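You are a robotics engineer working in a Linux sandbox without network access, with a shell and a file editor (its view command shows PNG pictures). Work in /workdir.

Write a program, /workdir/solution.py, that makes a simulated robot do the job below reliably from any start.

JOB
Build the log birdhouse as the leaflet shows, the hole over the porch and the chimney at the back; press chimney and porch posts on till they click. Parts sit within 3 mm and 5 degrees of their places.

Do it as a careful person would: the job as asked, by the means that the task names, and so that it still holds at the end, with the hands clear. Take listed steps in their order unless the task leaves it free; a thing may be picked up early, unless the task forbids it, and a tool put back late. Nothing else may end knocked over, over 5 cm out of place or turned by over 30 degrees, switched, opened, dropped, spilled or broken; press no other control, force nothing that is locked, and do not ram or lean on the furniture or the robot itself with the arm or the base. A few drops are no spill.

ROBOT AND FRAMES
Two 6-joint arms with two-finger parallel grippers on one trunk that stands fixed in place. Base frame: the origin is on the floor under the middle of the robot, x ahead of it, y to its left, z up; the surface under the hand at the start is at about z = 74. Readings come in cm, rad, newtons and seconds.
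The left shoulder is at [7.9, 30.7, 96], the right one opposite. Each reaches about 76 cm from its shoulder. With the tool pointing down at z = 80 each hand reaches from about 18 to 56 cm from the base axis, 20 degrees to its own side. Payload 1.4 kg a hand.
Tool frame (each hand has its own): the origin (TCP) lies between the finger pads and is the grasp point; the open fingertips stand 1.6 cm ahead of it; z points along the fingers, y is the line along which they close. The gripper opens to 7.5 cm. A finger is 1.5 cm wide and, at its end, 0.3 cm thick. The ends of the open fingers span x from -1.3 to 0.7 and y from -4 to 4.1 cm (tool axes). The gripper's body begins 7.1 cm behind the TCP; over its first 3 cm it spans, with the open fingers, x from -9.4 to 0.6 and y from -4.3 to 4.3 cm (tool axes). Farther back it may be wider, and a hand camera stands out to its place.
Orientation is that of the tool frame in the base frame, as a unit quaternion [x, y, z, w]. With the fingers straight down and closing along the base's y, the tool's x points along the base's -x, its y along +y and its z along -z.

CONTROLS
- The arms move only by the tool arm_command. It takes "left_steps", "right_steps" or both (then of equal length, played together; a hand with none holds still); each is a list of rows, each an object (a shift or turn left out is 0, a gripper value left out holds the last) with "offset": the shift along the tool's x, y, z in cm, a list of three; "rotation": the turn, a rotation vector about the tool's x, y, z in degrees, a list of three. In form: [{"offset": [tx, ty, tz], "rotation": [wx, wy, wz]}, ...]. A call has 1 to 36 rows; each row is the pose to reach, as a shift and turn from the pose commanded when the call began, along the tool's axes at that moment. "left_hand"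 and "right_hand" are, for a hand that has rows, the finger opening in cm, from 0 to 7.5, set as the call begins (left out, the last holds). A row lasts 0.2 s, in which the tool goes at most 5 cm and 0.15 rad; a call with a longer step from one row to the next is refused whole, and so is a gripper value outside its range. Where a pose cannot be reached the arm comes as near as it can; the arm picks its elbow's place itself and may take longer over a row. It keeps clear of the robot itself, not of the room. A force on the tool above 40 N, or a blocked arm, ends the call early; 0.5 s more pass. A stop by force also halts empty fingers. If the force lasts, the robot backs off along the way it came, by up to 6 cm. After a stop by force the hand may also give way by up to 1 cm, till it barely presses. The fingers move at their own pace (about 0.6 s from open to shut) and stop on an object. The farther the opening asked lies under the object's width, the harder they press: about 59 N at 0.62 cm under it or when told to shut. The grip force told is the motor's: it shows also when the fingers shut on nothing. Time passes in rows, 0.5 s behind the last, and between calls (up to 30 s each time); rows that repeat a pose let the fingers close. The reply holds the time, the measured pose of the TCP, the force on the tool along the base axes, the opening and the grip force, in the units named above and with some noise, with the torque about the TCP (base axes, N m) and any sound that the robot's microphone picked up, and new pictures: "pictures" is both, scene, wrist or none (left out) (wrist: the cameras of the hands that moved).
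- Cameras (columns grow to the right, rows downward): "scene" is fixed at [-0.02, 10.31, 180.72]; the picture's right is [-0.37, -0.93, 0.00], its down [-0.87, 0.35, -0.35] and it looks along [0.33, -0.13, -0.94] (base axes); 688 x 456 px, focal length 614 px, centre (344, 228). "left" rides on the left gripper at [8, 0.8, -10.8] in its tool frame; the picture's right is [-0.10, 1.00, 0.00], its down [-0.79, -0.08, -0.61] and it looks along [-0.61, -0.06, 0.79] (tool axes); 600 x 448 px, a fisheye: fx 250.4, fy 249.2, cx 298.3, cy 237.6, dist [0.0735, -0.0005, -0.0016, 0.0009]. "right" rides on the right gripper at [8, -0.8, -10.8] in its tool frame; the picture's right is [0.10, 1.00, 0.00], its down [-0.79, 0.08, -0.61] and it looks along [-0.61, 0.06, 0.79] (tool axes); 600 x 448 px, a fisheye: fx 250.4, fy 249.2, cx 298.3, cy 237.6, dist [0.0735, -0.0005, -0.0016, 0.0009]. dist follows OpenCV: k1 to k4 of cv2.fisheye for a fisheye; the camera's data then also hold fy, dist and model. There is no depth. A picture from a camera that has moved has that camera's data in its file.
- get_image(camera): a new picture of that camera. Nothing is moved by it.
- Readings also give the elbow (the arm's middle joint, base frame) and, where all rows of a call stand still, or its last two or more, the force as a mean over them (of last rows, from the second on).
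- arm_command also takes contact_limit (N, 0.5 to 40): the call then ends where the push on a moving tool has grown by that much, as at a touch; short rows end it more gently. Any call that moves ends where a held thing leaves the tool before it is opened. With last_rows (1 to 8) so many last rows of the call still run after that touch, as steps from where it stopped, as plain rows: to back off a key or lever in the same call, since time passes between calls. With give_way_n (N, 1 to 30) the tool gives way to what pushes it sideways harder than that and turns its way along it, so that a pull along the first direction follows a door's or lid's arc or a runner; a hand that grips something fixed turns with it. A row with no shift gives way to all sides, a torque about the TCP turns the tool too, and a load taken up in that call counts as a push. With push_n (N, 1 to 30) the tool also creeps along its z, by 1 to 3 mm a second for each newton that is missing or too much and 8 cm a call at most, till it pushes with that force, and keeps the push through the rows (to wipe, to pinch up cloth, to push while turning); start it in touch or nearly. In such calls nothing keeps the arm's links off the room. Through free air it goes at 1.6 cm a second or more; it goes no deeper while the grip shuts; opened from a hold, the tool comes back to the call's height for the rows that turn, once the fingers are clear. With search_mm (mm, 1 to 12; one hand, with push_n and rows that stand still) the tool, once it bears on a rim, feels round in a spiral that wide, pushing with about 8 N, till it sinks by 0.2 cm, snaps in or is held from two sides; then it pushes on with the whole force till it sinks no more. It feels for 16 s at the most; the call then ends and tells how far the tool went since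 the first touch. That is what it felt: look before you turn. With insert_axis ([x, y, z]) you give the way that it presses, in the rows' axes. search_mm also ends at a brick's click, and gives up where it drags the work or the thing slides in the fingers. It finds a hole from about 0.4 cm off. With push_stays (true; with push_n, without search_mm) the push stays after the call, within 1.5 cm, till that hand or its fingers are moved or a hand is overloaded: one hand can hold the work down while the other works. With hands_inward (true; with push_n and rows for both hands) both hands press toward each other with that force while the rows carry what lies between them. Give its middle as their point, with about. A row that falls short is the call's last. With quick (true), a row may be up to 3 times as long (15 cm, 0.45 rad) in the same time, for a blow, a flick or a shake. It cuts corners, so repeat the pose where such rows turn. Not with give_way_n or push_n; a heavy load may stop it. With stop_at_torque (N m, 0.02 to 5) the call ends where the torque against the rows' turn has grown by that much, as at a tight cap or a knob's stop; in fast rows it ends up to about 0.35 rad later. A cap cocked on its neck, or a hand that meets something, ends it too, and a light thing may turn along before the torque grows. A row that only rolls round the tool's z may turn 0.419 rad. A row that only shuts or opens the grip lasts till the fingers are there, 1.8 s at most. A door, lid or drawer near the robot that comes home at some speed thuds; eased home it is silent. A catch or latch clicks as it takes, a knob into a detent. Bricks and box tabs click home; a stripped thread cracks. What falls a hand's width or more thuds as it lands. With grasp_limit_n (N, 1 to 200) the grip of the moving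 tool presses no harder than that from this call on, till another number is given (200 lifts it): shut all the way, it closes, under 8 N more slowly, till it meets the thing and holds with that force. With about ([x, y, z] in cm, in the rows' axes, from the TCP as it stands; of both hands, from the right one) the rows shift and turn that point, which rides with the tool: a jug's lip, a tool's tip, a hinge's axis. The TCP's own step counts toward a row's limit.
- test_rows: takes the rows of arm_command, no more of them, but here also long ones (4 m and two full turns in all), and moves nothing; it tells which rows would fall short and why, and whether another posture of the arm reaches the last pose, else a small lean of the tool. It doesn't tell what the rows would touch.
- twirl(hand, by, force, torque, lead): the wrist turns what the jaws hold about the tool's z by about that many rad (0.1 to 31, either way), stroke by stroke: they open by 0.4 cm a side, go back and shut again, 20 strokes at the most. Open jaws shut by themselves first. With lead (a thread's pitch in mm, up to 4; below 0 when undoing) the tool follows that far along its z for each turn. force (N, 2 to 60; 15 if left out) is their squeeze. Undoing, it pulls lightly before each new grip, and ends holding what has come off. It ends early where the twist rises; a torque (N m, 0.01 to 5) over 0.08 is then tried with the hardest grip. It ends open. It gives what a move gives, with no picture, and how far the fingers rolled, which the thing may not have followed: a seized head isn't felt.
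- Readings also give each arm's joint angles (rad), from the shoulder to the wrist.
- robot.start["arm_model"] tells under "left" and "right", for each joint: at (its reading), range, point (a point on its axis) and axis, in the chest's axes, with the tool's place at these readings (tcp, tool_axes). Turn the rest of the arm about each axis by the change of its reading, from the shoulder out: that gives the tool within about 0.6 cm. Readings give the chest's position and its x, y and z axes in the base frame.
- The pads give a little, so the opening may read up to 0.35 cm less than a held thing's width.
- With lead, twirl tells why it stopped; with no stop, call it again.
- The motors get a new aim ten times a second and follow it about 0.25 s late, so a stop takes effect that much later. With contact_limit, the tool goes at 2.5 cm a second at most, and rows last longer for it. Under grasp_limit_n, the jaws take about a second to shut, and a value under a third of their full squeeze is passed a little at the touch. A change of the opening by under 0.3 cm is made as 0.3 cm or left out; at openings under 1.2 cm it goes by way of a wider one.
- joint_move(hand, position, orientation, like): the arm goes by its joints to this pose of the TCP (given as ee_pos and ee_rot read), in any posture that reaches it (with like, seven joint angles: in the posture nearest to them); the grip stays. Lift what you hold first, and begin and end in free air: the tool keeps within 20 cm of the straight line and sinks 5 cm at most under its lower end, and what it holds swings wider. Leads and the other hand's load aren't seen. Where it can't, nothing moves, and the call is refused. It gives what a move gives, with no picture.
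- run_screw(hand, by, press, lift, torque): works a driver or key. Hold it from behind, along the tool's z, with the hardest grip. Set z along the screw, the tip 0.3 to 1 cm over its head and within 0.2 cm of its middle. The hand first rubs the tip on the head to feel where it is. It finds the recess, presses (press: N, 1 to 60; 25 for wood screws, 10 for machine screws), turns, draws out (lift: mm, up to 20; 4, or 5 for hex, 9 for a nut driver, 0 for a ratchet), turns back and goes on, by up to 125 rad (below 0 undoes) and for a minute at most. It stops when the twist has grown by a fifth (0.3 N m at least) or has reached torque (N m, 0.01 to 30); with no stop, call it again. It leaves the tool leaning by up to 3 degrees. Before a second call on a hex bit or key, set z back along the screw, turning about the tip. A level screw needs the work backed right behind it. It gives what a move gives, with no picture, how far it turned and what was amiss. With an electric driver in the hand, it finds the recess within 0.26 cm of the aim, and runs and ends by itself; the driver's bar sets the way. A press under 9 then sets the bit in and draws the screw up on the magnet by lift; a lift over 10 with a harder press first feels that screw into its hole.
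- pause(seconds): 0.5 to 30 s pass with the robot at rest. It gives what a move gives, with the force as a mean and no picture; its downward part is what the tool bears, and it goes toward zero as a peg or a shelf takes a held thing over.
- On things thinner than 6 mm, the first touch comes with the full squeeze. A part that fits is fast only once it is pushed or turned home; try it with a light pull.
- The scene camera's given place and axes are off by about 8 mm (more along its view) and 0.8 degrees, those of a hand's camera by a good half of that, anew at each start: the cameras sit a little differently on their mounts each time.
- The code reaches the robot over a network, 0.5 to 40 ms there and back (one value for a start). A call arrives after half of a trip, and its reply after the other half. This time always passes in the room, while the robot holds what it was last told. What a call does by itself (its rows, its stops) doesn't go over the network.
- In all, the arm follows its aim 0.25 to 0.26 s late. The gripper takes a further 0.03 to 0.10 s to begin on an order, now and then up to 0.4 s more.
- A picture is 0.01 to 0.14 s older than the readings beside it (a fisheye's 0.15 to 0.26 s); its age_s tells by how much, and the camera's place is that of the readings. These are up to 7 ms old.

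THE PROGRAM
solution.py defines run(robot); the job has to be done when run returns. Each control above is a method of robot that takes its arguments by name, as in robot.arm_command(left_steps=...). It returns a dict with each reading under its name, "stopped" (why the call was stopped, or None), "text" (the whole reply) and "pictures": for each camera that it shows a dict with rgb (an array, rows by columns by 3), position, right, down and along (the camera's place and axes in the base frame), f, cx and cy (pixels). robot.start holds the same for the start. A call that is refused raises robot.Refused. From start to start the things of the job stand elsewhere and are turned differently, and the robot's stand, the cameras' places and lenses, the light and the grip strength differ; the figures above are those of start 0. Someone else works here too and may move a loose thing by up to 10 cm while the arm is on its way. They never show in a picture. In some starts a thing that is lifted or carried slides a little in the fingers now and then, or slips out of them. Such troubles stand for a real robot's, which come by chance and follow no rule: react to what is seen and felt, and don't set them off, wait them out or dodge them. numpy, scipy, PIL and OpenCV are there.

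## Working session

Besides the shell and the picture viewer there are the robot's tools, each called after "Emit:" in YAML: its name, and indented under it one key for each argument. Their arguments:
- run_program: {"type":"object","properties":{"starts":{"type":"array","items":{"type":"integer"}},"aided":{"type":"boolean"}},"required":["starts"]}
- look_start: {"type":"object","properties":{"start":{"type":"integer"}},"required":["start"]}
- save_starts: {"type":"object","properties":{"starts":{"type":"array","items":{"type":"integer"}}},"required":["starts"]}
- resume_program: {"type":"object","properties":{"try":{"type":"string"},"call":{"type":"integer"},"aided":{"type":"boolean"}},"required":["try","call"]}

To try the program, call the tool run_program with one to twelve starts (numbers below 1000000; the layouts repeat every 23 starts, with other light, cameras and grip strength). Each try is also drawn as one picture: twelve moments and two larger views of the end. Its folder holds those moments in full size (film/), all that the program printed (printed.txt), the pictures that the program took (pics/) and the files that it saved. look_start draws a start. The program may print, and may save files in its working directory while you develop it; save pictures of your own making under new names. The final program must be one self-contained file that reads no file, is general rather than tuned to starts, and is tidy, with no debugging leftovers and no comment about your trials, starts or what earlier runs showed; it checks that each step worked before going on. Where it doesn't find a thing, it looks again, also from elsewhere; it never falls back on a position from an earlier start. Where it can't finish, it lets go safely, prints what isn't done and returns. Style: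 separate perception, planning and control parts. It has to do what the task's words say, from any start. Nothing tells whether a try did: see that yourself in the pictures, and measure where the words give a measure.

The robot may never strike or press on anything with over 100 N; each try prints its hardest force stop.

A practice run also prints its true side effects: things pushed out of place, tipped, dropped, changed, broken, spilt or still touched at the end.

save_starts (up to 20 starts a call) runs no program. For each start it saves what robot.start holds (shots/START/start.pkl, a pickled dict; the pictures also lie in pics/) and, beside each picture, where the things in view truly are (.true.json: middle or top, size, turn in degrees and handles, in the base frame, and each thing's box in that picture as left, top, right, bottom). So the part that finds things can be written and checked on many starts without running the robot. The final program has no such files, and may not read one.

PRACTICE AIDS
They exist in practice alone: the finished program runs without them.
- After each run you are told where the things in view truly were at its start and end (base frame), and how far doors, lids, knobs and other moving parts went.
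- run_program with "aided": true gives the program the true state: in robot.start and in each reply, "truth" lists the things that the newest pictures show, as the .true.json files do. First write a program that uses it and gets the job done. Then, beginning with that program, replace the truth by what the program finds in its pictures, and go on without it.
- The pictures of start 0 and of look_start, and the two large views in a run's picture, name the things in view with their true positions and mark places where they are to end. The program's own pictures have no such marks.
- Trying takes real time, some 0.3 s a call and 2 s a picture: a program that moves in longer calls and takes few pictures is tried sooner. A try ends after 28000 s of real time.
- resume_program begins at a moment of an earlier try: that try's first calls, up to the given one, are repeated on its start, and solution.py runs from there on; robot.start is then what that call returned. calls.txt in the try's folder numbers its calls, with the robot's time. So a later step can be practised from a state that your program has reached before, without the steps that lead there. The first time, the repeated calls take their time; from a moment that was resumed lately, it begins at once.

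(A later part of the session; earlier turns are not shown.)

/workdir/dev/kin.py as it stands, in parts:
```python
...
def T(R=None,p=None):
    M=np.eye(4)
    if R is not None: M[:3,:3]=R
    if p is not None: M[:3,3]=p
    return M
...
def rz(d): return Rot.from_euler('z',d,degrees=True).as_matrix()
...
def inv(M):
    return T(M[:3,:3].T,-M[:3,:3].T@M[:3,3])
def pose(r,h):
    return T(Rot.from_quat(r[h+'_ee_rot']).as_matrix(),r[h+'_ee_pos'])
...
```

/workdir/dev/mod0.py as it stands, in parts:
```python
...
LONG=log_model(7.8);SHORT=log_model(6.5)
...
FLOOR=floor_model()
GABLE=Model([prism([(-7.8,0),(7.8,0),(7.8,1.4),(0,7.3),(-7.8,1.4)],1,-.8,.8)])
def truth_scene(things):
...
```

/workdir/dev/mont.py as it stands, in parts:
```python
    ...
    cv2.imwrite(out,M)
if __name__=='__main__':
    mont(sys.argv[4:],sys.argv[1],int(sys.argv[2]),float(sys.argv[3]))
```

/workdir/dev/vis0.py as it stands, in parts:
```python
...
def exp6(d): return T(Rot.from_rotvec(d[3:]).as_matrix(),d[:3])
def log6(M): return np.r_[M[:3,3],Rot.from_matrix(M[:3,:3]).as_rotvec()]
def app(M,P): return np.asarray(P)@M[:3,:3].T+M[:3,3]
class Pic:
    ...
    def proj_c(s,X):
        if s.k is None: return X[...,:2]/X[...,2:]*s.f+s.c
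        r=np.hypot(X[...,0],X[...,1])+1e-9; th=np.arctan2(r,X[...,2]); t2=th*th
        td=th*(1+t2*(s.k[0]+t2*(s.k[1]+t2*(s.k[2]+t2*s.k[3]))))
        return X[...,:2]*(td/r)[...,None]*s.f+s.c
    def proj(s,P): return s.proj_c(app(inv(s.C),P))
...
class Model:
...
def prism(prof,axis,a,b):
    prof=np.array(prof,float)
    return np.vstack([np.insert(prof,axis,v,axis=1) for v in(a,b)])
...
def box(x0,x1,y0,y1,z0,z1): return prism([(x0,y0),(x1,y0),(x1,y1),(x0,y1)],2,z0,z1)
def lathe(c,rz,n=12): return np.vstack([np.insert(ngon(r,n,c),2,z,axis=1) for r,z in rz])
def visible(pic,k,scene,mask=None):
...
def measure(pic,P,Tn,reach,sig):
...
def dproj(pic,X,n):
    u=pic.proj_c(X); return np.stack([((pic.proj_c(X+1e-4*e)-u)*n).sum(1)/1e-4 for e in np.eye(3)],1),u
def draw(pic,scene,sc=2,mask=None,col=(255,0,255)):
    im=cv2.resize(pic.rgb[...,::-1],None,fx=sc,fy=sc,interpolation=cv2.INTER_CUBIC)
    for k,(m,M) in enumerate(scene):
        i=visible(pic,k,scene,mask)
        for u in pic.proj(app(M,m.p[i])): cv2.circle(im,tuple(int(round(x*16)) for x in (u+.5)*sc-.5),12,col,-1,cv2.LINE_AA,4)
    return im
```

View /tmp/m1.png

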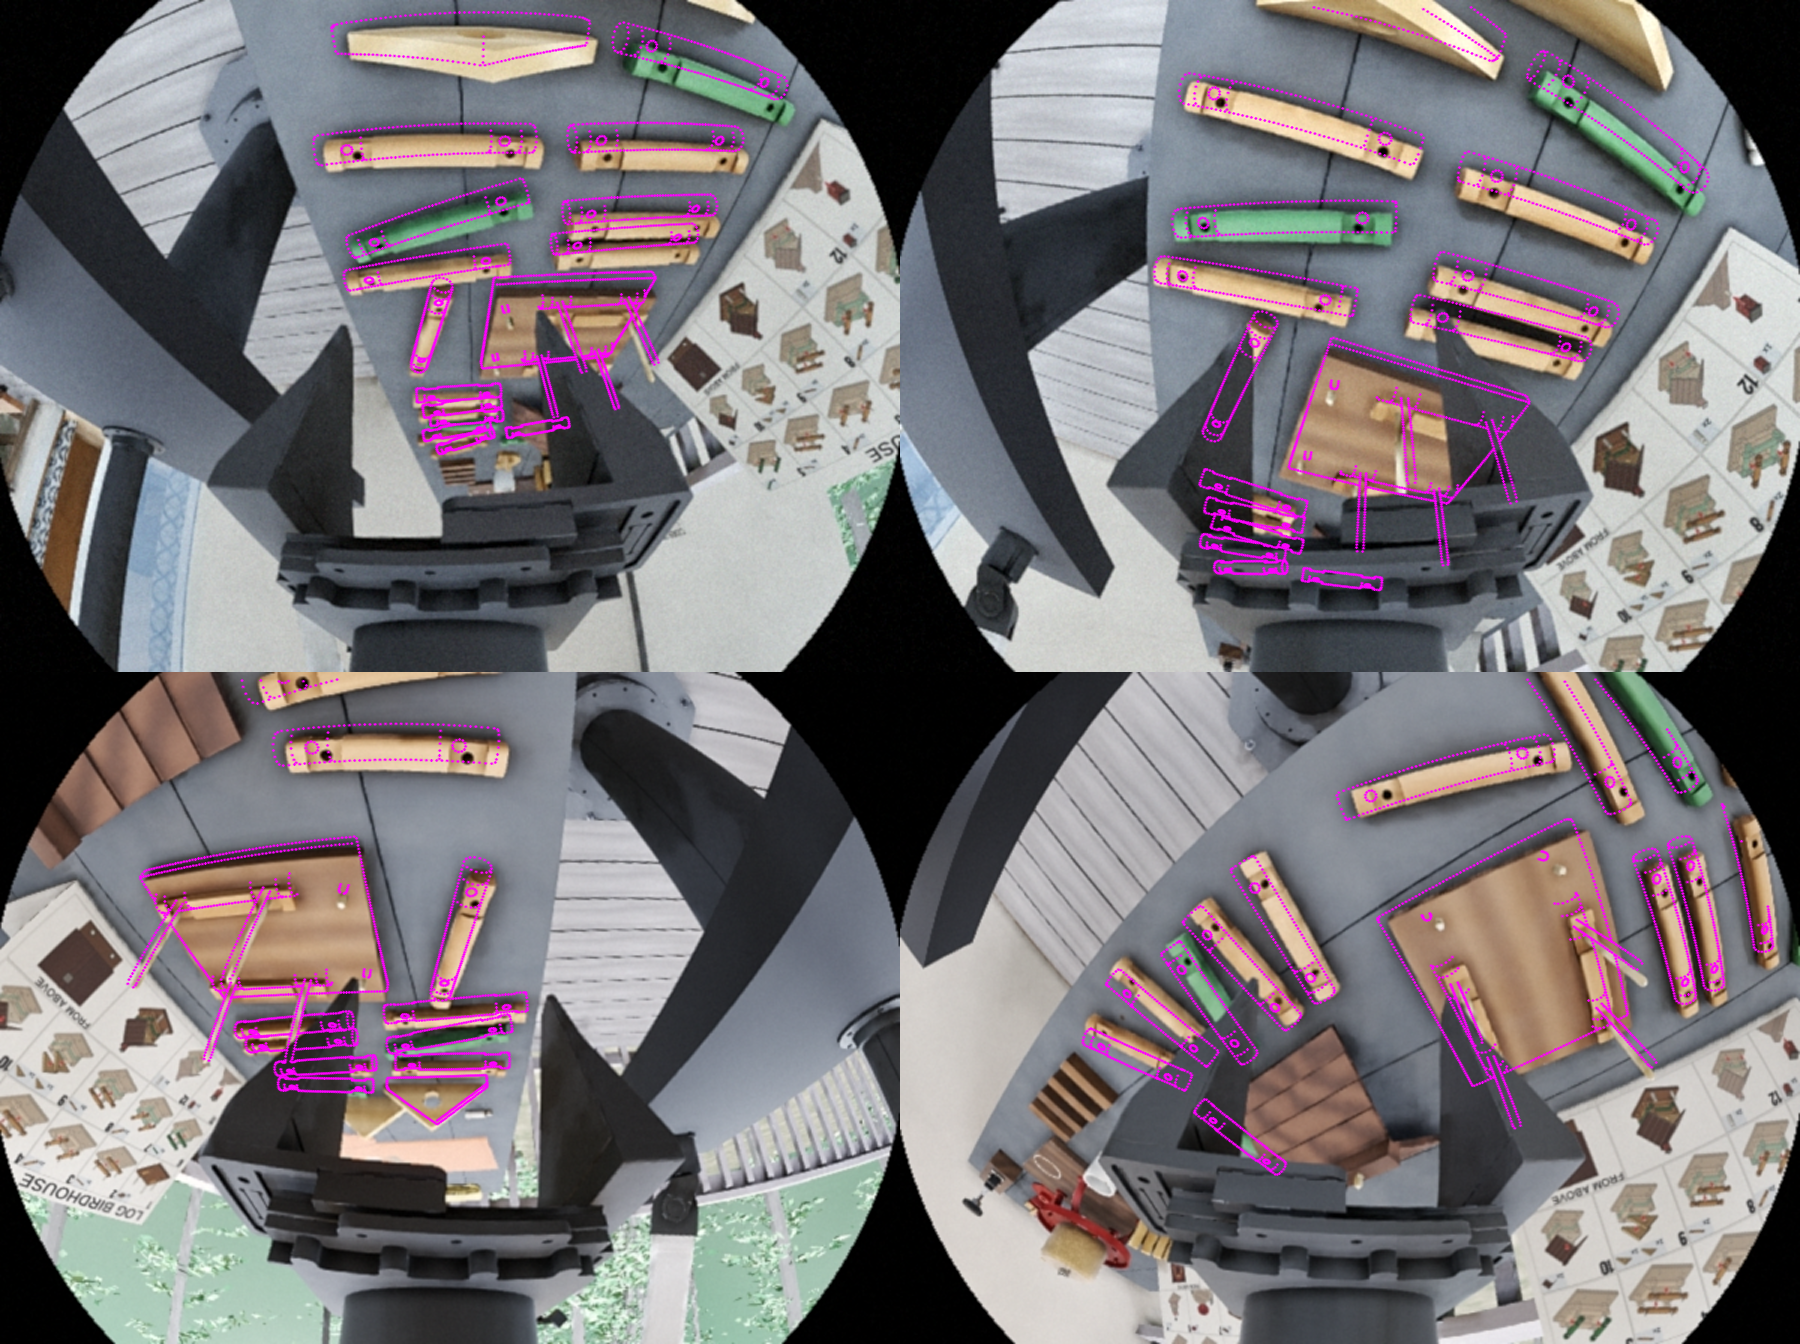

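```bash
cd /workdir; cat > dev/ba0.py <<'E'
from mod0 import *
import pickle
np.set_printoptions(precision=2,suppress=True,linewidth=170)
def grip_mask(pics):
    A=np.array([p.rgb.max(2) for p in pics]).astype(float)
    m=(np.percentile(A,90,axis=0)<135)&(np.arange(448)[:,None]>170)
    m=cv2.morphologyEx(m.astype(np.uint8),cv2.MORPH_CLOSE,np.ones((9,9)))
    m[380:]=1
    return cv2.dilate(m,np.ones((9,9)))>0
def coarse(pic,S,mask):
    f=pic.feat; ch=np.hypot(f[...,1]+10,f[...,2])/(f[...,0]+20); ch=np.where((f[...,1]>0)|(f[...,2]>15),ch,0); W=cv2.GaussianBlur(np.clip(ch/0.3,0,1).astype(np.float32),(0,0),2)
    P=[];w=[]
    for m,M in S:
        if m in(LONG,SHORT):
            L=m.box[1][0]
            for x in np.linspace(-L+.5,L-.5,12):
                P+=[app(M,[x,0,0]),app(M,[x,1.8,0]),app(M,[x,-1.8,0])]; w+=[1,-.5,-.5]
            for s in(1,-1): P+=[app(M,[s*(L-.5),0,0]),app(M,[s*(L+1),0,0])]; w+=[3,-3]
        if m is FLOOR:
            for s in(1,-1):
                for u in np.linspace(-8,8,10): P+=[app(M,[s*8,u,1]),app(M,[s*9.5,u,0]),app(M,[u,s*9.1,1]),app(M,[u,s*10.6,0])]; w+=[1,-1,1,-1]
    P=np.array(P);w=np.array(w); uv=pic.proj(P); ok=(uv>20).all(1)&(uv<[580,380]).all(1)&(np.linalg.norm(uv-pic.c,axis=1)<270); ok[ok]=~mask[uv[ok,1].astype(int),uv[ok,0].astype(int)]
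    P=P[ok];w=w[ok]
    def sc(C):
        uv=pic.proj_c(app(inv(C),P)).astype(np.float32); return cv2.remap(W,uv[None,:,0],uv[None,:,1],cv2.INTER_LINEAR)[0]@w
    for st,n in((1.2,3),(0.5,2)):
        g=np.radians(np.arange(-n,n+1)*st)
        pic.C=max((pic.C@exp6(np.r_[0,0,0,a,b,c]) for a in g for b in g for c in g),key=sc)
def observe(pic,S,mask,reach,sig,maxd=45):
    O=[]
    for k,(m,M) in enumerate(S):
        if np.linalg.norm(app(M,m.mid)-pic.C[:3,3])>maxd: continue
        i=visible(pic,k,S,mask)
        if len(i)<5: continue
        uv,n,g=measure(pic,app(M,m.p[i]),m.t[i]@M[:3,:3].T,reach,sig); ok=g>5
        O.append((k,i[ok],uv[ok],n[ok],g[ok]))
    return O
def lin(pic,S,o,scale):
    k,i,uv,n,g=o; m,M=S[k]; X=app(inv(pic.C)@M,m.p[i]); D,u=dproj(pic,X,n); r=((uv-u)*n).sum(1)
    w=np.minimum(g/25,1)**2/(1+(r/scale)**2)**2/0.5**2*0.2
    Jc=-np.c_[D,np.cross(X,D)]; Do=D@(inv(pic.C)@M)[:3,:3]; Jo=np.c_[Do,np.cross(m.p[i],Do)]
    return r,w,Jc,Jo
def fit_cam(pic,S,mask,sched=((8,5,4),(5,3,2),(3,2,1.2),(2,1.2,.8))):
    for reach,sig,scale in sched:
        O=observe(pic,S,mask,reach,sig)
        for it in range(3):
            H=np.diag([1/1.**2]*3+[1/.06**2]*3); b=-H@log6(inv(pic.C0)@pic.C)
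            for o in O:
                r,w,Jc,_=lin(pic,S,o,scale); H=H+Jc.T*w@Jc; b=b+Jc.T@(w*r)
            pic.C=pic.C@exp6(np.linalg.solve(H,b))
    pic.H=H
    r=np.concatenate([lin(pic,S,o,1)[0] for o in O]); return len(r),np.mean(np.abs(r)<.7)
def ba(pics,S,masks,S0,rounds=3):
    n=len(pics)
    for rd in range(rounds):
        OO=[observe(p,S,m,2,1.2) for p,m in zip(pics,masks)]
        for it in range(2):
            N=6*(n+len(S)); H=np.zeros((N,N)); b=np.zeros(N)
            for j,(p,O) in enumerate(zip(pics,OO)):
                a=slice(6*j,6*j+6); H[a,a]+=np.diag([1]*3+[300]*3)
                for o in O:
                    r,w,Jc,Jo=lin(p,S,o,.8); ix=np.r_[6*j:6*j+6,6*(n+o[0]):6*(n+o[0])+6]; J=np.c_[Jc,Jo]
                    H[np.ix_(ix,ix)]+=J.T*w@J; b[ix]+=J.T@(w*r)
            for k in range(len(S)):
                a=slice(6*(n+k),6*(n+k)+6); W=np.diag(1/np.array([.03,.03,.001,.0001,.0001,.006])**2); H[a,a]+=W; b[a]-=W@log6(inv(S0[k][1])@S[k][1])
            d=np.linalg.solve(H,b).reshape(-1,6)
            for j,p in enumerate(pics): p.C=p.C@exp6(d[j])
            S[:]=[(m,M@exp6(d[n+k])) for k,(m,M) in enumerate(S)]
    return OO
def edge_report(pics,S,OO,models):
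    for name,mod in models.items():
        acc={}
        for p,O in zip(pics,OO):
            for o in O:
                if S[o[0]][0] is not mod: continue
                r,w,Jc,Jo=lin(p,S,o,1.5)
                for e in np.unique(mod.id[o[1]]):
                    s=mod.id[o[1]]==e; J=Jo[s,:3]; a=acc.setdefault(e,[np.eye(3)*30,np.zeros(3),0]); a[0]=a[0]+J.T*w[s]@J; a[1]=a[1]+J.T@(w[s]*r[s]); a[2]+=s.sum()
        print(name)
        for e,(H,b,c) in sorted(acc.items()):
            if c>60: print('  ',mod.edges[e][1],mod.edges[e][2],'shift',np.linalg.solve(H,b),c)
def load(run):
    d=pickle.load(open(f'/workdir/runs/{run}/data.pkl','rb')); S=truth_scene(d['start']['truth']); D=[]
    for x in d['D']:
        if x['tag']!='cal': continue
        if np.linalg.norm(pose(x['read'],x['h'])[:3,3]-x['cmd'][:3,3])>1: 
            if x['h']=='right': break
            continue
        x['P']=Pic(x['pic']); D.append(x)
    mk={h:grip_mask([x['P'] for x in D if x['h']==h]) for h in('left','right')}
    return d,S,D,mk
if __name__=='__main__':
    import sys
    d,S,D,mk=load(sys.argv[1]); S0=list(S); G=[]
    for x in D:
        p=x['P']; coarse(p,S,mk[x['h']]); q=fit_cam(p,S,mk[x['h']]); x['q']=q
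        if q[1]>.55 and q[0]>300: G.append(x)
    print(len(G),len(D),[round(x['q'][1],2) for x in D])
    OO=ba([x['P'] for x in G],S,[mk[x['h']] for x in G],S0)
    pickle.dump(dict(start=d['start'],S=[M for m,M in S],G=[dict(h=x['h'],C=x['P'].C,C0=x['P'].C0,read=x['read'],H=x['P'].H,i=[y is x for y in d['D']].index(True)) for x in G]),open(f'/workdir/runs/{sys.argv[1]}/ba.pkl','wb'))
    if len(sys.argv)>2:
        edge_report([x['P'] for x in G],S,OO,dict(floor=FLOOR,long=LONG,gable=GABLE))
        ims=[draw(G[k]['P'],S,1.5,mk[G[k]['h']]) for k in(3,7,-12,-7)]
        cv2.imwrite('/tmp/m1.png',np.vstack([np.hstack(ims[:2]),np.hstack(ims[2:])]))
E
export OMP_NUM_THREADS=1; time python3 dev/ba0.py 005_start1 v
```

```text
40 52 [np.float64(0.63), np.float64(0.63), np.float64(0.57), np.float64(0.68), np.float64(0.6), np.float64(0.59), np.float64(0.61), np.float64(0.64), np.float64(0.61), np.float64(0.49), np.float64(0.62), np.float64(0.51), np.float64(0.66), np.float64(0.71), np.float64(0.63), np.float64(0.67), np.float64(0.53), np.float64(0.57), np.float64(0.6), np.float64(0.58), np.float64(0.68), np.float64(0.58), np.float64(0.64), np.float64(0.67), np.float64(0.53), np.float64(0.6), np.float64(0.75), np.float64(0.57), np.float64(0.61), np.float64(0.69), np.float64(0.53), np.float64(0.51), np.float64(0.67), np.float64(0.61), np.float64(0.54), np.float64(0.52), np.float64(0.53), np.float64(0.56), np.float64(0.43), np.float64(0.6), np.float64(0.57), np.float64(0.55), np.float64(0.58), np.float64(0.55), np.float64(0.61), np.float64(0.64), np.float64(0.46), np.float64(0.64), np.float64(0.62), np.float64(0.72), np.float64(0.65), np.float64(0.61)]
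floor
   [-8.5 -9.6  0. ] [-8.5  9.6  0. ] shift [ 0.02  0.   -0.07] 624
   [ 8.5 -9.6  0. ] [-8.5 -9.6  0. ] shift [ 0.01  0.01 -0.14] 1044
   [-8.5  9.6  1. ] [-8.5 -9.6  1. ] shift [ 0.03 -0.    0.13] 878
   [-8.5 -9.6  1. ] [ 8.5 -9.6  1. ] shift [ 0.01 -0.07  0.26] 900
   [-8.5  9.6  1. ] [8.5 9.6 1. ] shift [-0.01 -0.04  0.05] 847
   [ 8.5 -9.6  0. ] [8.5 9.6 0. ] shift [-0.03 -0.   -0.2 ] 718
   [8.5 9.6 1. ] [ 8.5 -9.6  1. ] shift [-0.01  0.01  0.1 ] 1318
   [4.6  5.5  1.41] [ 4.6  -0.9   1.41] shift [-0.09 -0.    0.04] 94
   [6.6  5.5  1.41] [ 6.6  -0.9   1.41] shift [-0.   0.   0.2] 170
   [6.6  7.7  1.41] [6.6  5.5  1.41] shift [ 0.02 -0.    0.09] 67
   [ 5.3   6.52 10.4 ] [5.3  6.52 1.4 ] shift [-0.03 -0.08  0.  ] 120
   [5.3  6.68 1.4 ] [ 5.3   6.68 10.4 ] shift [-0.01  0.01  0.  ] 120
   [ 5.38  6.38 10.4 ] [5.38 6.38 1.4 ] shift [-0.11  0.06  0.  ] 120
   [5.38 6.82 1.4 ] [ 5.38  6.82 10.4 ] shift [-0.05  0.02  0.  ] 150
   [ 5.82  6.38 10.4 ] [5.82 6.38 1.4 ] shift [-0.03  0.03  0.  ] 150
   [5.82 6.82 1.4 ] [ 5.82  6.82 10.4 ] shift [-0.05  0.01  0.  ] 118
   [ 5.9   6.52 10.4 ] [5.9  6.52 1.4 ] shift [-0.02 -0.04  0.  ] 177
   [5.9  6.68 1.4 ] [ 5.9   6.68 10.4 ] shift [-0.04 -0.01  0.  ] 96
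   [ 5.3  -2.08 10.4 ] [ 5.3  -2.08  1.4 ] shift [-0.01 -0.08  0.  ] 75
   [ 5.3  -1.92  1.4 ] [ 5.3  -1.92 10.4 ] shift [-0.05  0.   -0.  ] 119
   [ 5.38 -2.22 10.4 ] [ 5.38 -2.22  1.4 ] shift [-0.16  0.16  0.  ] 94
   [ 5.38 -1.78  1.4 ] [ 5.38 -1.78 10.4 ] shift [-0.08  0.11 -0.  ] 179
   [ 5.52 -2.3  10.4 ] [ 5.52 -2.3   1.4 ] shift [-0.3   0.16  0.  ] 133
   [ 5.68 -1.7   1.4 ] [ 5.68 -1.7  10.4 ] shift [ 0.17  0.05 -0.  ] 82
   [ 5.82 -2.22 10.4 ] [ 5.82 -2.22  1.4 ] shift [0.01 0.18 0.  ] 172
   [ 5.82 -1.78  1.4 ] [ 5.82 -1.78 10.4 ] shift [-0.04  0.03  0.  ] 155
   [ 5.9  -2.08 10.4 ] [ 5.9  -2.08  1.4 ] shift [-0.05 -0.03  0.  ] 149
   [-6.6   5.5   1.41] [-6.6  -0.9   1.41] shift [-0.01  0.    0.26] 78
   [-4.6   5.5   1.41] [-4.6  -0.9   1.41] shift [ 0.1  -0.    0.03] 90
   [-5.9   6.52 10.4 ] [-5.9   6.52  1.4 ] shift [0.04 0.1  0.  ] 116
   [-5.9   6.68  1.4 ] [-5.9   6.68 10.4 ] shift [ 0.06 -0.06 -0.  ] 175
   [-5.82  6.38 10.4 ] [-5.82  6.38  1.4 ] shift [-0.03  0.02  0.  ] 94
   [-5.38  6.82  1.4 ] [-5.38  6.82 10.4 ] shift [ 0.04 -0.04  0.  ] 89
   [-5.3   6.52 10.4 ] [-5.3   6.52  1.4 ] shift [ 0.02 -0.14 -0.  ] 180
   [-5.3   6.68  1.4 ] [-5.3   6.68 10.4 ] shift [0.09 0.02 0.  ] 118
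   [-5.9  -2.08 10.4 ] [-5.9  -2.08  1.4 ] shift [0.1 0.  0. ] 112
   [-5.9  -1.92  1.4 ] [-5.9  -1.92 10.4 ] shift [ 0.05  0.08 -0.  ] 150
   [-5.82 -2.22 10.4 ] [-5.82 -2.22  1.4 ] shift [0.14 0.05 0.  ] 64
   [-5.68 -2.3  10.4 ] [-5.68 -2.3   1.4 ] shift [-0.01  0.12  0.  ] 150
   [-5.68 -1.7   1.4 ] [-5.68 -1.7  10.4 ] shift [ 0.19  0.12 -0.  ] 89
   [-5.52 -2.3  10.4 ] [-5.52 -2.3   1.4 ] shift [0.13 0.09 0.  ] 88
   [-5.52 -1.7   1.4 ] [-5.52 -1.7  10.4 ] shift [-0.06  0.1  -0.  ] 101
   [-5.38 -2.22 10.4 ] [-5.38 -2.22  1.4 ] shift [0.08 0.07 0.  ] 79
   [-5.38 -1.78  1.4 ] [-5.38 -1.78 10.4 ] shift [0.11 0.08 0.  ] 95
   [-5.3  -2.08 10.4 ] [-5.3  -2.08  1.4 ] shift [ 0.06  0.09 -0.  ] 121
   [-5.3  -1.92  1.4 ] [-5.3  -1.92 10.4 ] shift [ 0.11 -0.01  0.  ] 115
long
   [ 4.5  -1.   -0.41] [-4.5  -1.   -0.41] shift [ 0.    0.   -0.12] 1914
   [-4.5  -0.41  1.  ] [-4.5  -1.    0.41] shift [-0.01 -0.02  0.02] 227
   [-4.5  -1.    0.41] [ 4.5  -1.    0.41] shift [-0.01 -0.01  0.18] 2175
   [ 4.5  -0.41 -1.  ] [-4.5  -0.41 -1.  ] shift [ 0.    0.   -0.06] 172
   [-4.5   0.41  1.  ] [-4.5  -0.41  1.  ] shift [ 0.05  0.   -0.04] 249
   [-4.5  -0.41  1.  ] [ 4.5  -0.41  1.  ] shift [ 0.   -0.18  0.11] 420
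   [ 4.5   0.41 -1.  ] [-4.5   0.41 -1.  ] shift [-0.    0.05 -0.09] 180
   [-4.5   1.    0.41] [-4.5   0.41  1.  ] shift [ 0.04 -0.   -0.  ] 205
   [-4.5   0.41  1.  ] [4.5  0.41 1.  ] shift [-0.    0.05  0.  ] 330
   [ 4.5   1.   -0.41] [-4.5   1.   -0.41] shift [-0.01  0.01 -0.11] 2123
   [-4.5   1.    0.41] [4.5  1.   0.41] shift [0.01 0.01 0.04] 2208
   [ 4.5  -0.41  1.  ] [ 4.5  -1.    0.41] shift [-0.01 -0.06  0.06] 232
   [4.5  0.41 1.  ] [ 4.5  -0.41  1.  ] shift [-0.03  0.    0.01] 282
   [4.5  1.   0.41] [4.5  0.41 1.  ] shift [-0.03  0.04  0.04] 240
   [ 7.8  -1.   -0.41] [ 6.7  -1.   -0.41] shift [ 0.    0.04 -0.12] 183
   [ 6.7  -0.41  1.  ] [ 6.7  -1.    0.41] shift [-0.09 -0.04  0.04] 244
   [ 6.7  -1.    0.41] [ 7.8  -1.    0.41] shift [-0.    0.    0.16] 215
   [6.7  0.41 1.  ] [ 6.7  -0.41  1.  ] shift [-0.09 -0.   -0.03] 269
   [6.7  1.   0.41] [6.7  0.41 1.  ] shift [-0.04 -0.   -0.  ] 228
   [ 7.8   1.   -0.41] [ 6.7   1.   -0.41] shift [-0.   -0.   -0.09] 214
   [6.7  1.   0.41] [7.8  1.   0.41] shift [ 0.   -0.    0.02] 200
   [ 7.8  -1.    0.41] [ 7.8  -1.   -0.41] shift [-0.04  0.03  0.  ] 162
   [ 7.8  -0.41  1.  ] [ 7.8  -1.    0.41] shift [ 0.   -0.03  0.03] 259
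   [7.8  0.41 1.  ] [ 7.8  -0.41  1.  ] shift [ 0.   -0.   -0.05] 292
   [7.8  1.   0.41] [7.8  0.41 1.  ] shift [-0.  0.  0.] 271
   [ 7.8   1.   -0.41] [7.8  1.   0.41] shift [-0.04 -0.02 -0.  ] 140
   [ 6.7  -1.   -0.41] [ 4.5  -1.   -0.41] shift [ 0.    0.07 -0.11] 433
   [ 4.5  -1.    0.41] [ 6.7  -1.    0.41] shift [-0.    0.02  0.04] 505
   [ 4.5  -0.91  0.5 ] [ 6.7  -0.91  0.5 ] shift [ 0.   -0.04  0.03] 84
   [4.5  0.91 0.5 ] [6.7  0.91 0.5 ] shift [ 0.   -0.1   0.03] 72
   [ 6.7   1.   -0.41] [ 4.5   1.   -0.41] shift [-0.   -0.04 -0.1 ] 498
   [4.5  1.   0.41] [6.7  1.   0.41] shift [ 0.   -0.02 -0.01] 464
   [-7.8  -1.    0.41] [-7.8  -1.   -0.41] shift [ 0.03  0.02 -0.  ] 185
   [-7.8  -1.   -0.41] [-7.8  -0.41 -1.  ] shift [ 0.02 -0.06 -0.06] 206
   [-6.7  -1.   -0.41] [-7.8  -1.   -0.41] shift [ 0.    0.01 -0.1 ] 203
   [-7.8  -0.41  1.  ] [-7.8  -1.    0.41] shift [-0.01 -0.03  0.03] 223
   [-7.8  -1.    0.41] [-6.7  -1.    0.41] shift [-0.   -0.01  0.16] 215
   [-7.8  -0.41 -1.  ] [-7.8   0.41 -1.  ] shift [ 0.02 -0.   -0.06] 201
   [-7.8   0.41  1.  ] [-7.8  -0.41  1.  ] shift [-0.01  0.   -0.07] 241
   [-7.8   0.41 -1.  ] [-7.8   1.   -0.41] shift [ 0.03  0.04 -0.04] 203
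   [-7.8   1.    0.41] [-7.8   0.41  1.  ] shift [-0.   -0.01 -0.01] 216
   [-7.8   1.   -0.41] [-7.8   1.    0.41] shift [ 0.04 -0.02  0.  ] 207
   [-6.7   1.   -0.41] [-7.8   1.   -0.41] shift [-0.   -0.01 -0.09] 210
   [-7.8   1.    0.41] [-6.7   1.    0.41] shift [-0.    0.    0.05] 219
   [-6.7  -0.41  1.  ] [-6.7  -1.    0.41] shift [ 0.08 -0.06  0.06] 226
   [-6.7   0.41  1.  ] [-6.7  -0.41  1.  ] shift [ 0.08  0.   -0.02] 266
   [-6.7   1.    0.41] [-6.7   0.41  1.  ] shift [0.07 0.03 0.03] 221
   [-4.5  -1.   -0.41] [-6.7  -1.   -0.41] shift [ 0.    0.06 -0.08] 471
   [-6.7  -1.    0.41] [-4.5  -1.    0.41] shift [-0.    0.02  0.04] 505
   [-6.7  -0.91  0.5 ] [-4.5  -0.91  0.5 ] shift [-0.   -0.04 -0.  ] 90
   [-6.7   0.91  0.5 ] [-4.5   0.91  0.5 ] shift [ 0.    0.01 -0.01] 65
   [-4.5   1.   -0.41] [-6.7   1.   -0.41] shift [-0.   -0.05 -0.11] 487
   [-6.7   1.    0.41] [-4.5   1.    0.41] shift [ 0.   -0.02  0.01] 534
   [5.6 0.  0.5] [5.6 0.  0.5] shift [-0.05 -0.   -0.05] 1823
   [-5.6  0.   0.5] [-5.6  0.   0.5] shift [ 0.05 -0.   -0.04] 1965
gable
   [ 0.  -0.8  7.3] [-7.8 -0.8  1.4] shift [ 0.05 -0.02 -0.06] 474
   [ 7.8 -0.8  0. ] [-7.8 -0.8  0. ] shift [-0.    0.04  0.03] 652
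   [-7.8  0.8  1.4] [0.  0.8 7.3] shift [ 0.03  0.01 -0.04] 346
   [7.8 0.8 0. ] [-7.8  0.8  0. ] shift [0.   0.01 0.03] 312
   [ 0.  -0.8  7.3] [ 7.8 -0.8  1.4] shift [-0.03 -0.   -0.04] 373
   [7.8 0.8 1.4] [0.  0.8 7.3] shift [-0.02 -0.01 -0.02] 388
   [7.8 0.8 1.4] [ 7.8 -0.8  1.4] shift [ 0.   -0.   -0.25] 68
real	0m13.341s
user	0m12.731s
sys	0m0.363s
```

View /tmp/m1.png

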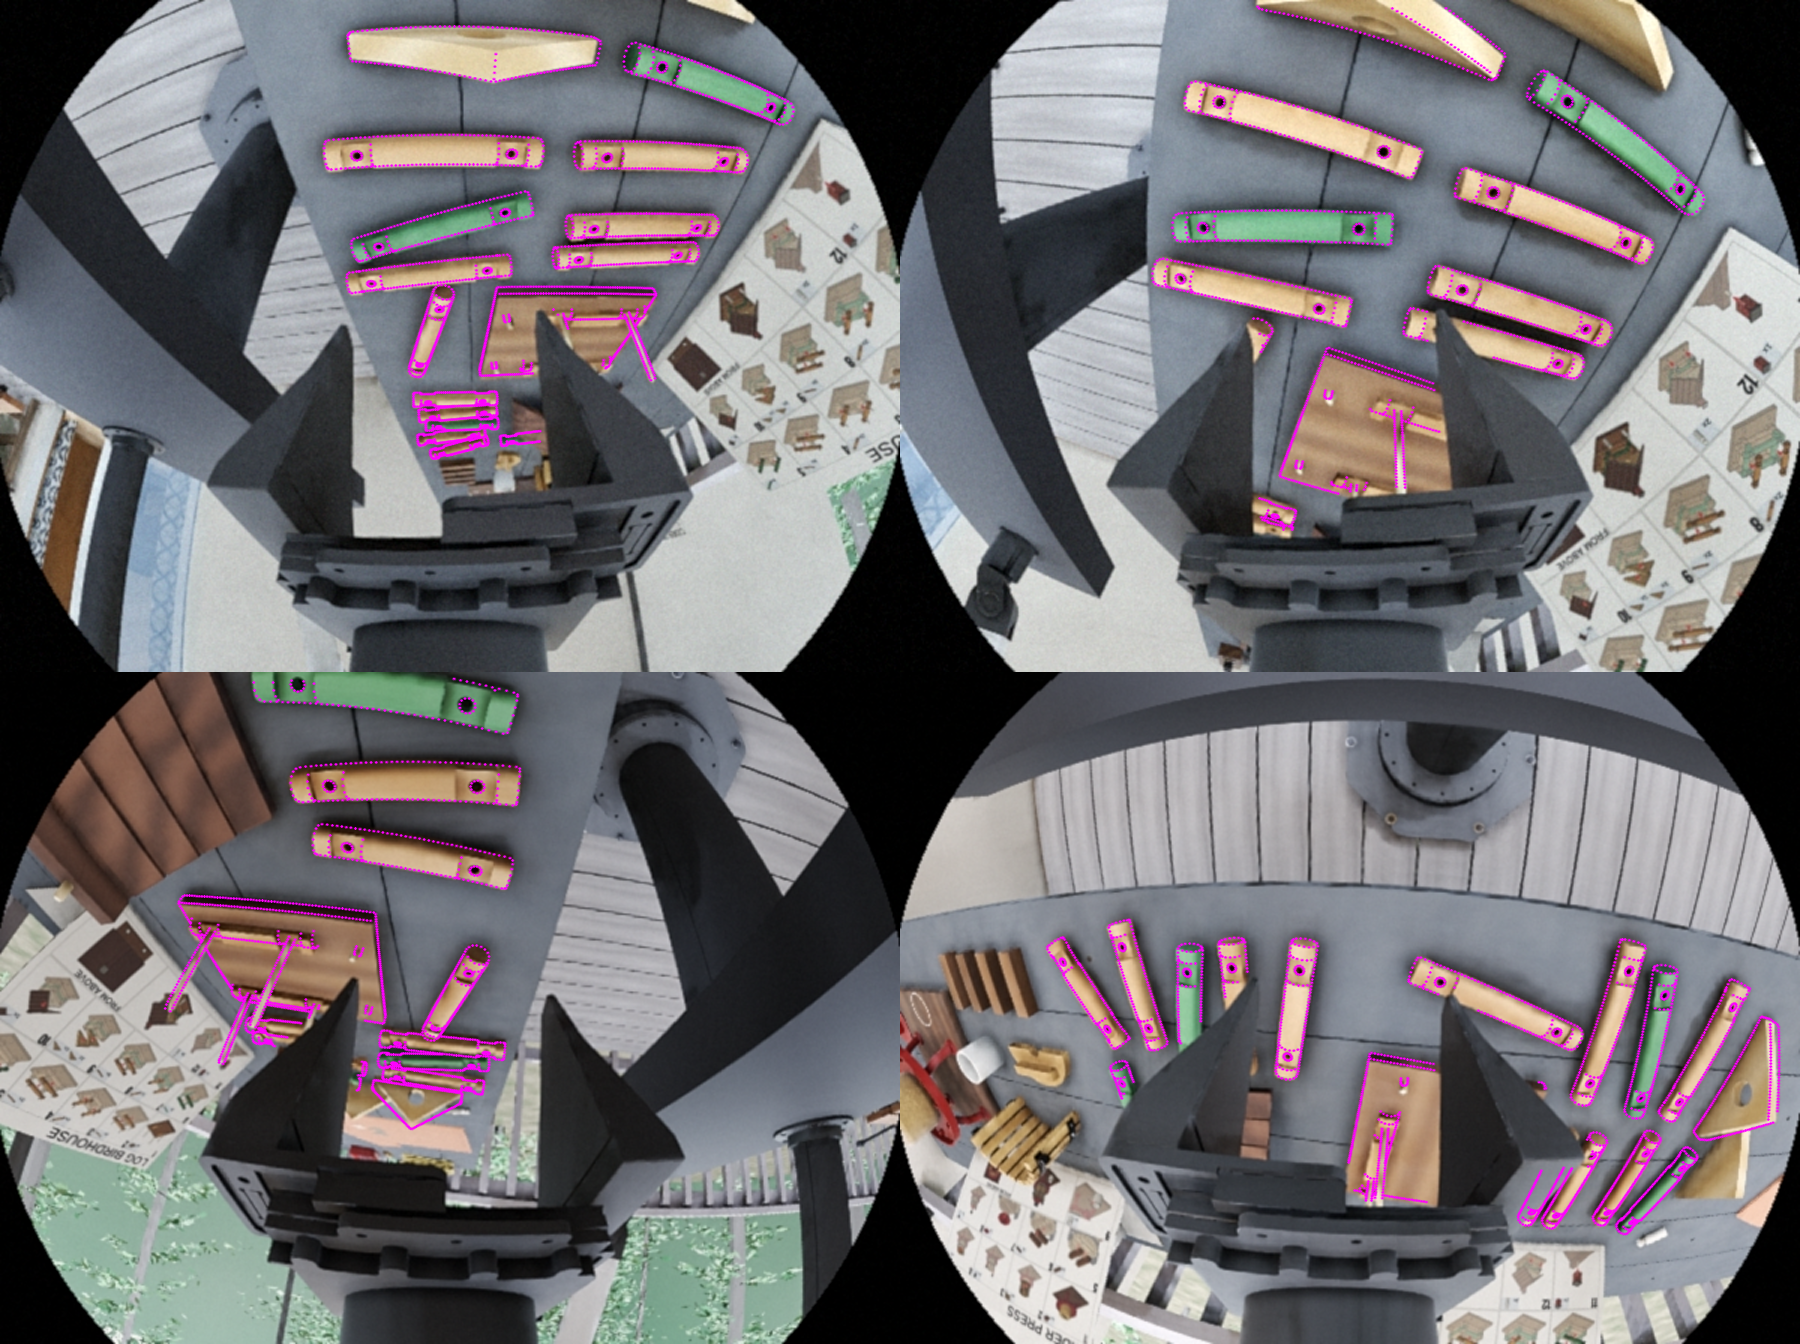

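```bash
cd /workdir; cat > dev/mod0.py <<'E'
from vis0 import *
PAR=dict(c=.45,cv=.45,nt=1.05,hl=5.55,hs=4.25,rh=.38,wz=.5,PT=1.2,YC=2.3,rd=.3,rt=.17,zt=10.4,px=5.,py=-7.6,pz=1.,rp=.3,ge=1.2,gt=7.3,sh=1.)
def octa(P): c=P['c'];v=P['cv']; return [(1,1-v),(1-c,1),(c-1,1),(-1,1-v),(-1,v-1),(c-1,-1),(1-c,-1),(1,v-1)]
def log_model(P,L,h):
    NT=P['nt']; O=octa(P); w=P['wz']; W=[(1,w),(-1,w),(-1,-w),(1,-w)]
    parts=[prism(O,0,-h+NT,h-NT)]+[prism(p,0,s*a,s*b) for s in(1,-1) for p,a,b in((O,h+NT,L),(W,h-NT,h+NT))]
    return Model(parts,[((s*h,0,z*w),(0,0,z),P['rh']) for s in(1,-1) for z in(1,-1)])
def floor_model(P):
    PT,YC,NT,hl,hs=[P[k] for k in('PT','YC','nt','hl','hs')]; c=P['c']; sh=P['sh']
    parts=[box(-8.5,8.5,-9.6,9.6,0,PT)]
    half=np.array([(1,0),(1,sh-P['cv']),(1-c,sh),(c-1,sh),(-1,sh-P['cv']),(-1,0)]); low=np.array([(1,0),(1,.5),(-1,.5),(-1,0)])
    for sx in(1,-1):
        o=np.array([sx*hl,PT])
        parts.append(prism(half+o,1,YC-hs+NT,YC+hs-NT))
        for sy in(1,-1):
            parts+=[prism(half+o,1,YC+sy*(hs+NT),YC+sy*6.5),prism(low+o,1,YC+sy*(hs-NT),YC+sy*(hs+NT))]
            parts.append(lathe((sx*hl,YC+sy*hs),[(P['rd'],PT+.4),(P['rd'],P['zt']),(P['rt'],10.8)]))
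        parts.append(lathe((sx*P['px'],P['py']),[(P['rp'],PT-.1),(P['rp'],PT+P['pz']-.2),(.2,PT+P['pz'])]))
    return Model(parts)
def gable_model(P): return Model([prism([(-7.8,0),(7.8,0),(7.8,P['ge']),(0,P['gt']),(-7.8,P['ge'])],1,-.8,.8)])
BUILD=dict(long=lambda P:log_model(P,7.8,P['hl']),short=lambda P:log_model(P,6.5,P['hs']),floor=floor_model,gable=gable_model)
def build(P,B=BUILD):
    M={k:f(P) for k,f in B.items()}
    for k in M: M[k].name=k
    return M
def derivs(P,M,keys,B=BUILD):
    for n,m in M.items():
        m.dp=np.zeros((len(m.p),3,len(keys)))
        for j,k in enumerate(keys):
            o=B[n]({**P,k:P[k]+.004})
            if len(o.p)==len(m.p) and np.allclose(o.p,m.p): continue
            EA=np.array([np.r_[e[1],e[2],e[3]+e[4]] for e in o.edges]); EB=np.array([np.r_[e[2],e[1],e[3]+e[4]] for e in o.edges]); EE=np.vstack([EA,EB])
            for e,(kk,a,b,n1,n2) in enumerate(m.edges):
                s=m.id==e
                if kk<0:
                    m.dp[s,:,j]=(o.p[o.kind==2]-m.p[m.kind==2])[s[m.kind==2]]/.004; continue
                f=EE[np.argmin(np.abs(EE-np.r_[a,b,n1+n2]).sum(1))]; u=((m.p[s]-a)@(b-a)/((b-a)@(b-a)))[:,None]
                d=((1-u)*(f[:3]-a)+u*(f[3:6]-b))/.004
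                if np.abs(d).max()<20: m.dp[s,:,j]=d
MOD=build(PAR); LONG,SHORT,FLOOR,GABLE=[MOD[k] for k in('long','short','floor','gable')]
def truth_scene(things):
    S=[]
    for t in things:
        n=t['name']; c=np.array(t['centre'],float)
        m=FLOOR if 'floor' in n else GABLE if 'gable' in n else LONG if 'long' in n else SHORT if 'short' in n else None
        if m is None: continue
        if m in(FLOOR,GABLE): c[2]=74
        S.append((m,T(rz(t['yaw']),c)))
    return S
E
cat > dev/pf.py <<'E'
from ba0 import *
def pfit(sets,P,keys,B=BUILD,rounds=4,maxd=30,camw=(1,300),free=None):
    # sets: list of (pics,masks,S,S0)
    for rd in range(rounds):
        M=build(P,B); derivs(P,M,keys,B); K=len(keys); HK=np.eye(K)*100; bK=np.zeros(K); keep=[]; R=[]
        for pics,masks,S,S0 in sets:
            S[:]=[(M.get(m.name,m),X) for m,X in S]; n=len(pics); N=6*(n+len(S)); H=np.zeros((N+K,N+K)); b=np.zeros(N+K)
            for j,(p,mk) in enumerate(zip(pics,masks)):
                a=slice(6*j,6*j+6); H[a,a]+=np.diag([camw[0]]*3+[camw[1]]*3)
                for o in observe(p,S,mk,3 if rd<2 else 2,2 if rd<2 else 1.2,maxd):
                    r,w,Jc,Jo=lin(p,S,o,1.5 if rd<2 else .8); m=S[o[0]][0]; R.append(r)
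                    Jp=np.einsum('nk,nkj->nj',Jo[:,:3],m.dp[o[1]]) if m.name in M else np.zeros((len(r),K))
                    ix=np.r_[6*j:6*j+6,6*(n+o[0]):6*(n+o[0])+6,N:N+K]; J=np.c_[Jc,Jo,Jp]
                    H[np.ix_(ix,ix)]+=J.T*w@J; b[ix]+=J.T@(w*r)
            for k in range(len(S)):
                sg=np.array([.03,.03,.001,.0001,.0001,.006]) if S[k][0].name in BUILD else np.array([1,1,.001,.0001,.0001,.2])
                if free and S[k][0].name in free: sg=np.array(free[S[k][0].name])
                a=slice(6*(n+k),6*(n+k)+6); W=np.diag(1/sg**2); H[a,a]+=W
                if S[k][0].name in BUILD: b[a]-=W@log6(inv(S0[k][1])@S[k][1])
            X=np.linalg.solve(H[:N,:N],np.c_[H[:N,N:],b[:N]]); HK+=H[N:,N:]-H[N:,:N]@X[:,:K]; bK+=b[N:]-H[N:,:N]@X[:,K]; keep.append(X)
        dk=np.linalg.solve(HK,bK)
        for (pics,masks,S,S0),X in zip(sets,keep):
            d=(X[:,K]-X[:,:K]@dk).reshape(-1,6); n=len(pics)
            for j,p in enumerate(pics): p.C=p.C@exp6(d[j])
            S[:]=[(m,Y@exp6(d[n+k])) for k,(m,Y) in enumerate(S)]
        for k,v in zip(keys,dk): P[k]=round(float(P[k]+v),3)
        R=np.concatenate(R); print(round(np.mean(np.abs(R)<.7),3),len(R),{k:P[k] for k in keys})
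    M=build(P,B)
    for pics,masks,S,S0 in sets: S[:]=[(M.get(m.name,m),X) for m,X in S]
def loadba(run):
    d,S,D,mk=load(run); B=pickle.load(open(f'/workdir/runs/{run}/ba.pkl','rb')); S0=list(S); S=[(m,M) for (m,_),M in zip(S,B['S'])]; pics=[]
    for g in B['G']:
        p=Pic(d['D'][g['i']]['pic']); p.C=g['C']; pics.append(p)
    return pics,[mk[g['h']] for g in B['G']],S,S0
if __name__=='__main__':
    sets=[loadba(r) for r in('005_start1','005_start12')]
    P=dict(PAR); pfit(sets,P,list(P),rounds=7)
    pickle.dump(sets[0][2],open('/tmp/S.pkl','wb'))
E
export OMP_NUM_THREADS=1; python3 dev/ba0.py 005_start1 | cut -c1-20 & python3 dev/ba0.py 005_start12 | cut -c1-20; wait; time python3 dev/pf.py
```

```text
27 28 [np.float64(0.
52 52 [np.float64(0.
0.751 27231 {'c': 0.461, 'cv': 0.427, 'nt': 1.082, 'hl': 5.526, 'hs': 4.223, 'rh': 0.343, 'wz': 0.443, 'PT': 1.354, 'YC': 2.353, 'rd': 0.303, 'rt': 0.13, 'zt': 10.401, 'px': 5.025, 'py': -7.58, 'pz': 0.924, 'rp': 0.259, 'ge': 0.903, 'gt': 7.328, 'sh': 1.034}
0.868 27518 {'c': 0.456, 'cv': 0.416, 'nt': 1.096, 'hl': 5.522, 'hs': 4.217, 'rh': 0.341, 'wz': 0.44, 'PT': 1.428, 'YC': 2.368, 'rd': 0.304, 'rt': 0.132, 'zt': 10.435, 'px': 5.048, 'py': -7.608, 'pz': 0.877, 'rp': 0.238, 'ge': 0.854, 'gt': 7.339, 'sh': 1.101}
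0.907 26730 {'c': 0.453, 'cv': 0.414, 'nt': 1.099, 'hl': 5.518, 'hs': 4.215, 'rh': 0.34, 'wz': 0.443, 'PT': 1.466, 'YC': 2.378, 'rd': 0.305, 'rt': 0.142, 'zt': 10.453, 'px': 5.049, 'py': -7.62, 'pz': 0.864, 'rp': 0.246, 'ge': 0.848, 'gt': 7.339, 'sh': 1.115}
0.904 27335 {'c': 0.453, 'cv': 0.412, 'nt': 1.1, 'hl': 5.517, 'hs': 4.213, 'rh': 0.34, 'wz': 0.445, 'PT': 1.484, 'YC': 2.381, 'rd': 0.305, 'rt': 0.151, 'zt': 10.464, 'px': 5.045, 'py': -7.647, 'pz': 0.866, 'rp': 0.263, 'ge': 0.847, 'gt': 7.34, 'sh': 1.134}
0.91 26829 {'c': 0.455, 'cv': 0.412, 'nt': 1.1, 'hl': 5.516, 'hs': 4.213, 'rh': 0.34, 'wz': 0.446, 'PT': 1.493, 'YC': 2.383, 'rd': 0.305, 'rt': 0.156, 'zt': 10.468, 'px': 5.046, 'py': -7.665, 'pz': 0.892, 'rp': 0.28, 'ge': 0.845, 'gt': 7.34, 'sh': 1.148}
0.904 27050 {'c': 0.46, 'cv': 0.41, 'nt': 1.1, 'hl': 5.516, 'hs': 4.212, 'rh': 0.34, 'wz': 0.446, 'PT': 1.498, 'YC': 2.382, 'rd': 0.305, 'rt': 0.158, 'zt': 10.474, 'px': 5.044, 'py': -7.687, 'pz': 0.935, 'rp': 0.291, 'ge': 0.845, 'gt': 7.341, 'sh': 1.166}
0.906 26901 {'c': 0.465, 'cv': 0.41, 'nt': 1.1, 'hl': 5.516, 'hs': 4.212, 'rh': 0.34, 'wz': 0.446, 'PT': 1.499, 'YC': 2.382, 'rd': 0.305, 'rt': 0.158, 'zt': 10.475, 'px': 5.042, 'py': -7.713, 'pz': 0.982, 'rp': 0.303, 'ge': 0.845, 'gt': 7.34, 'sh': 1.182}
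real	0m36.750s
user	0m36.153s
sys	0m0.316s
```

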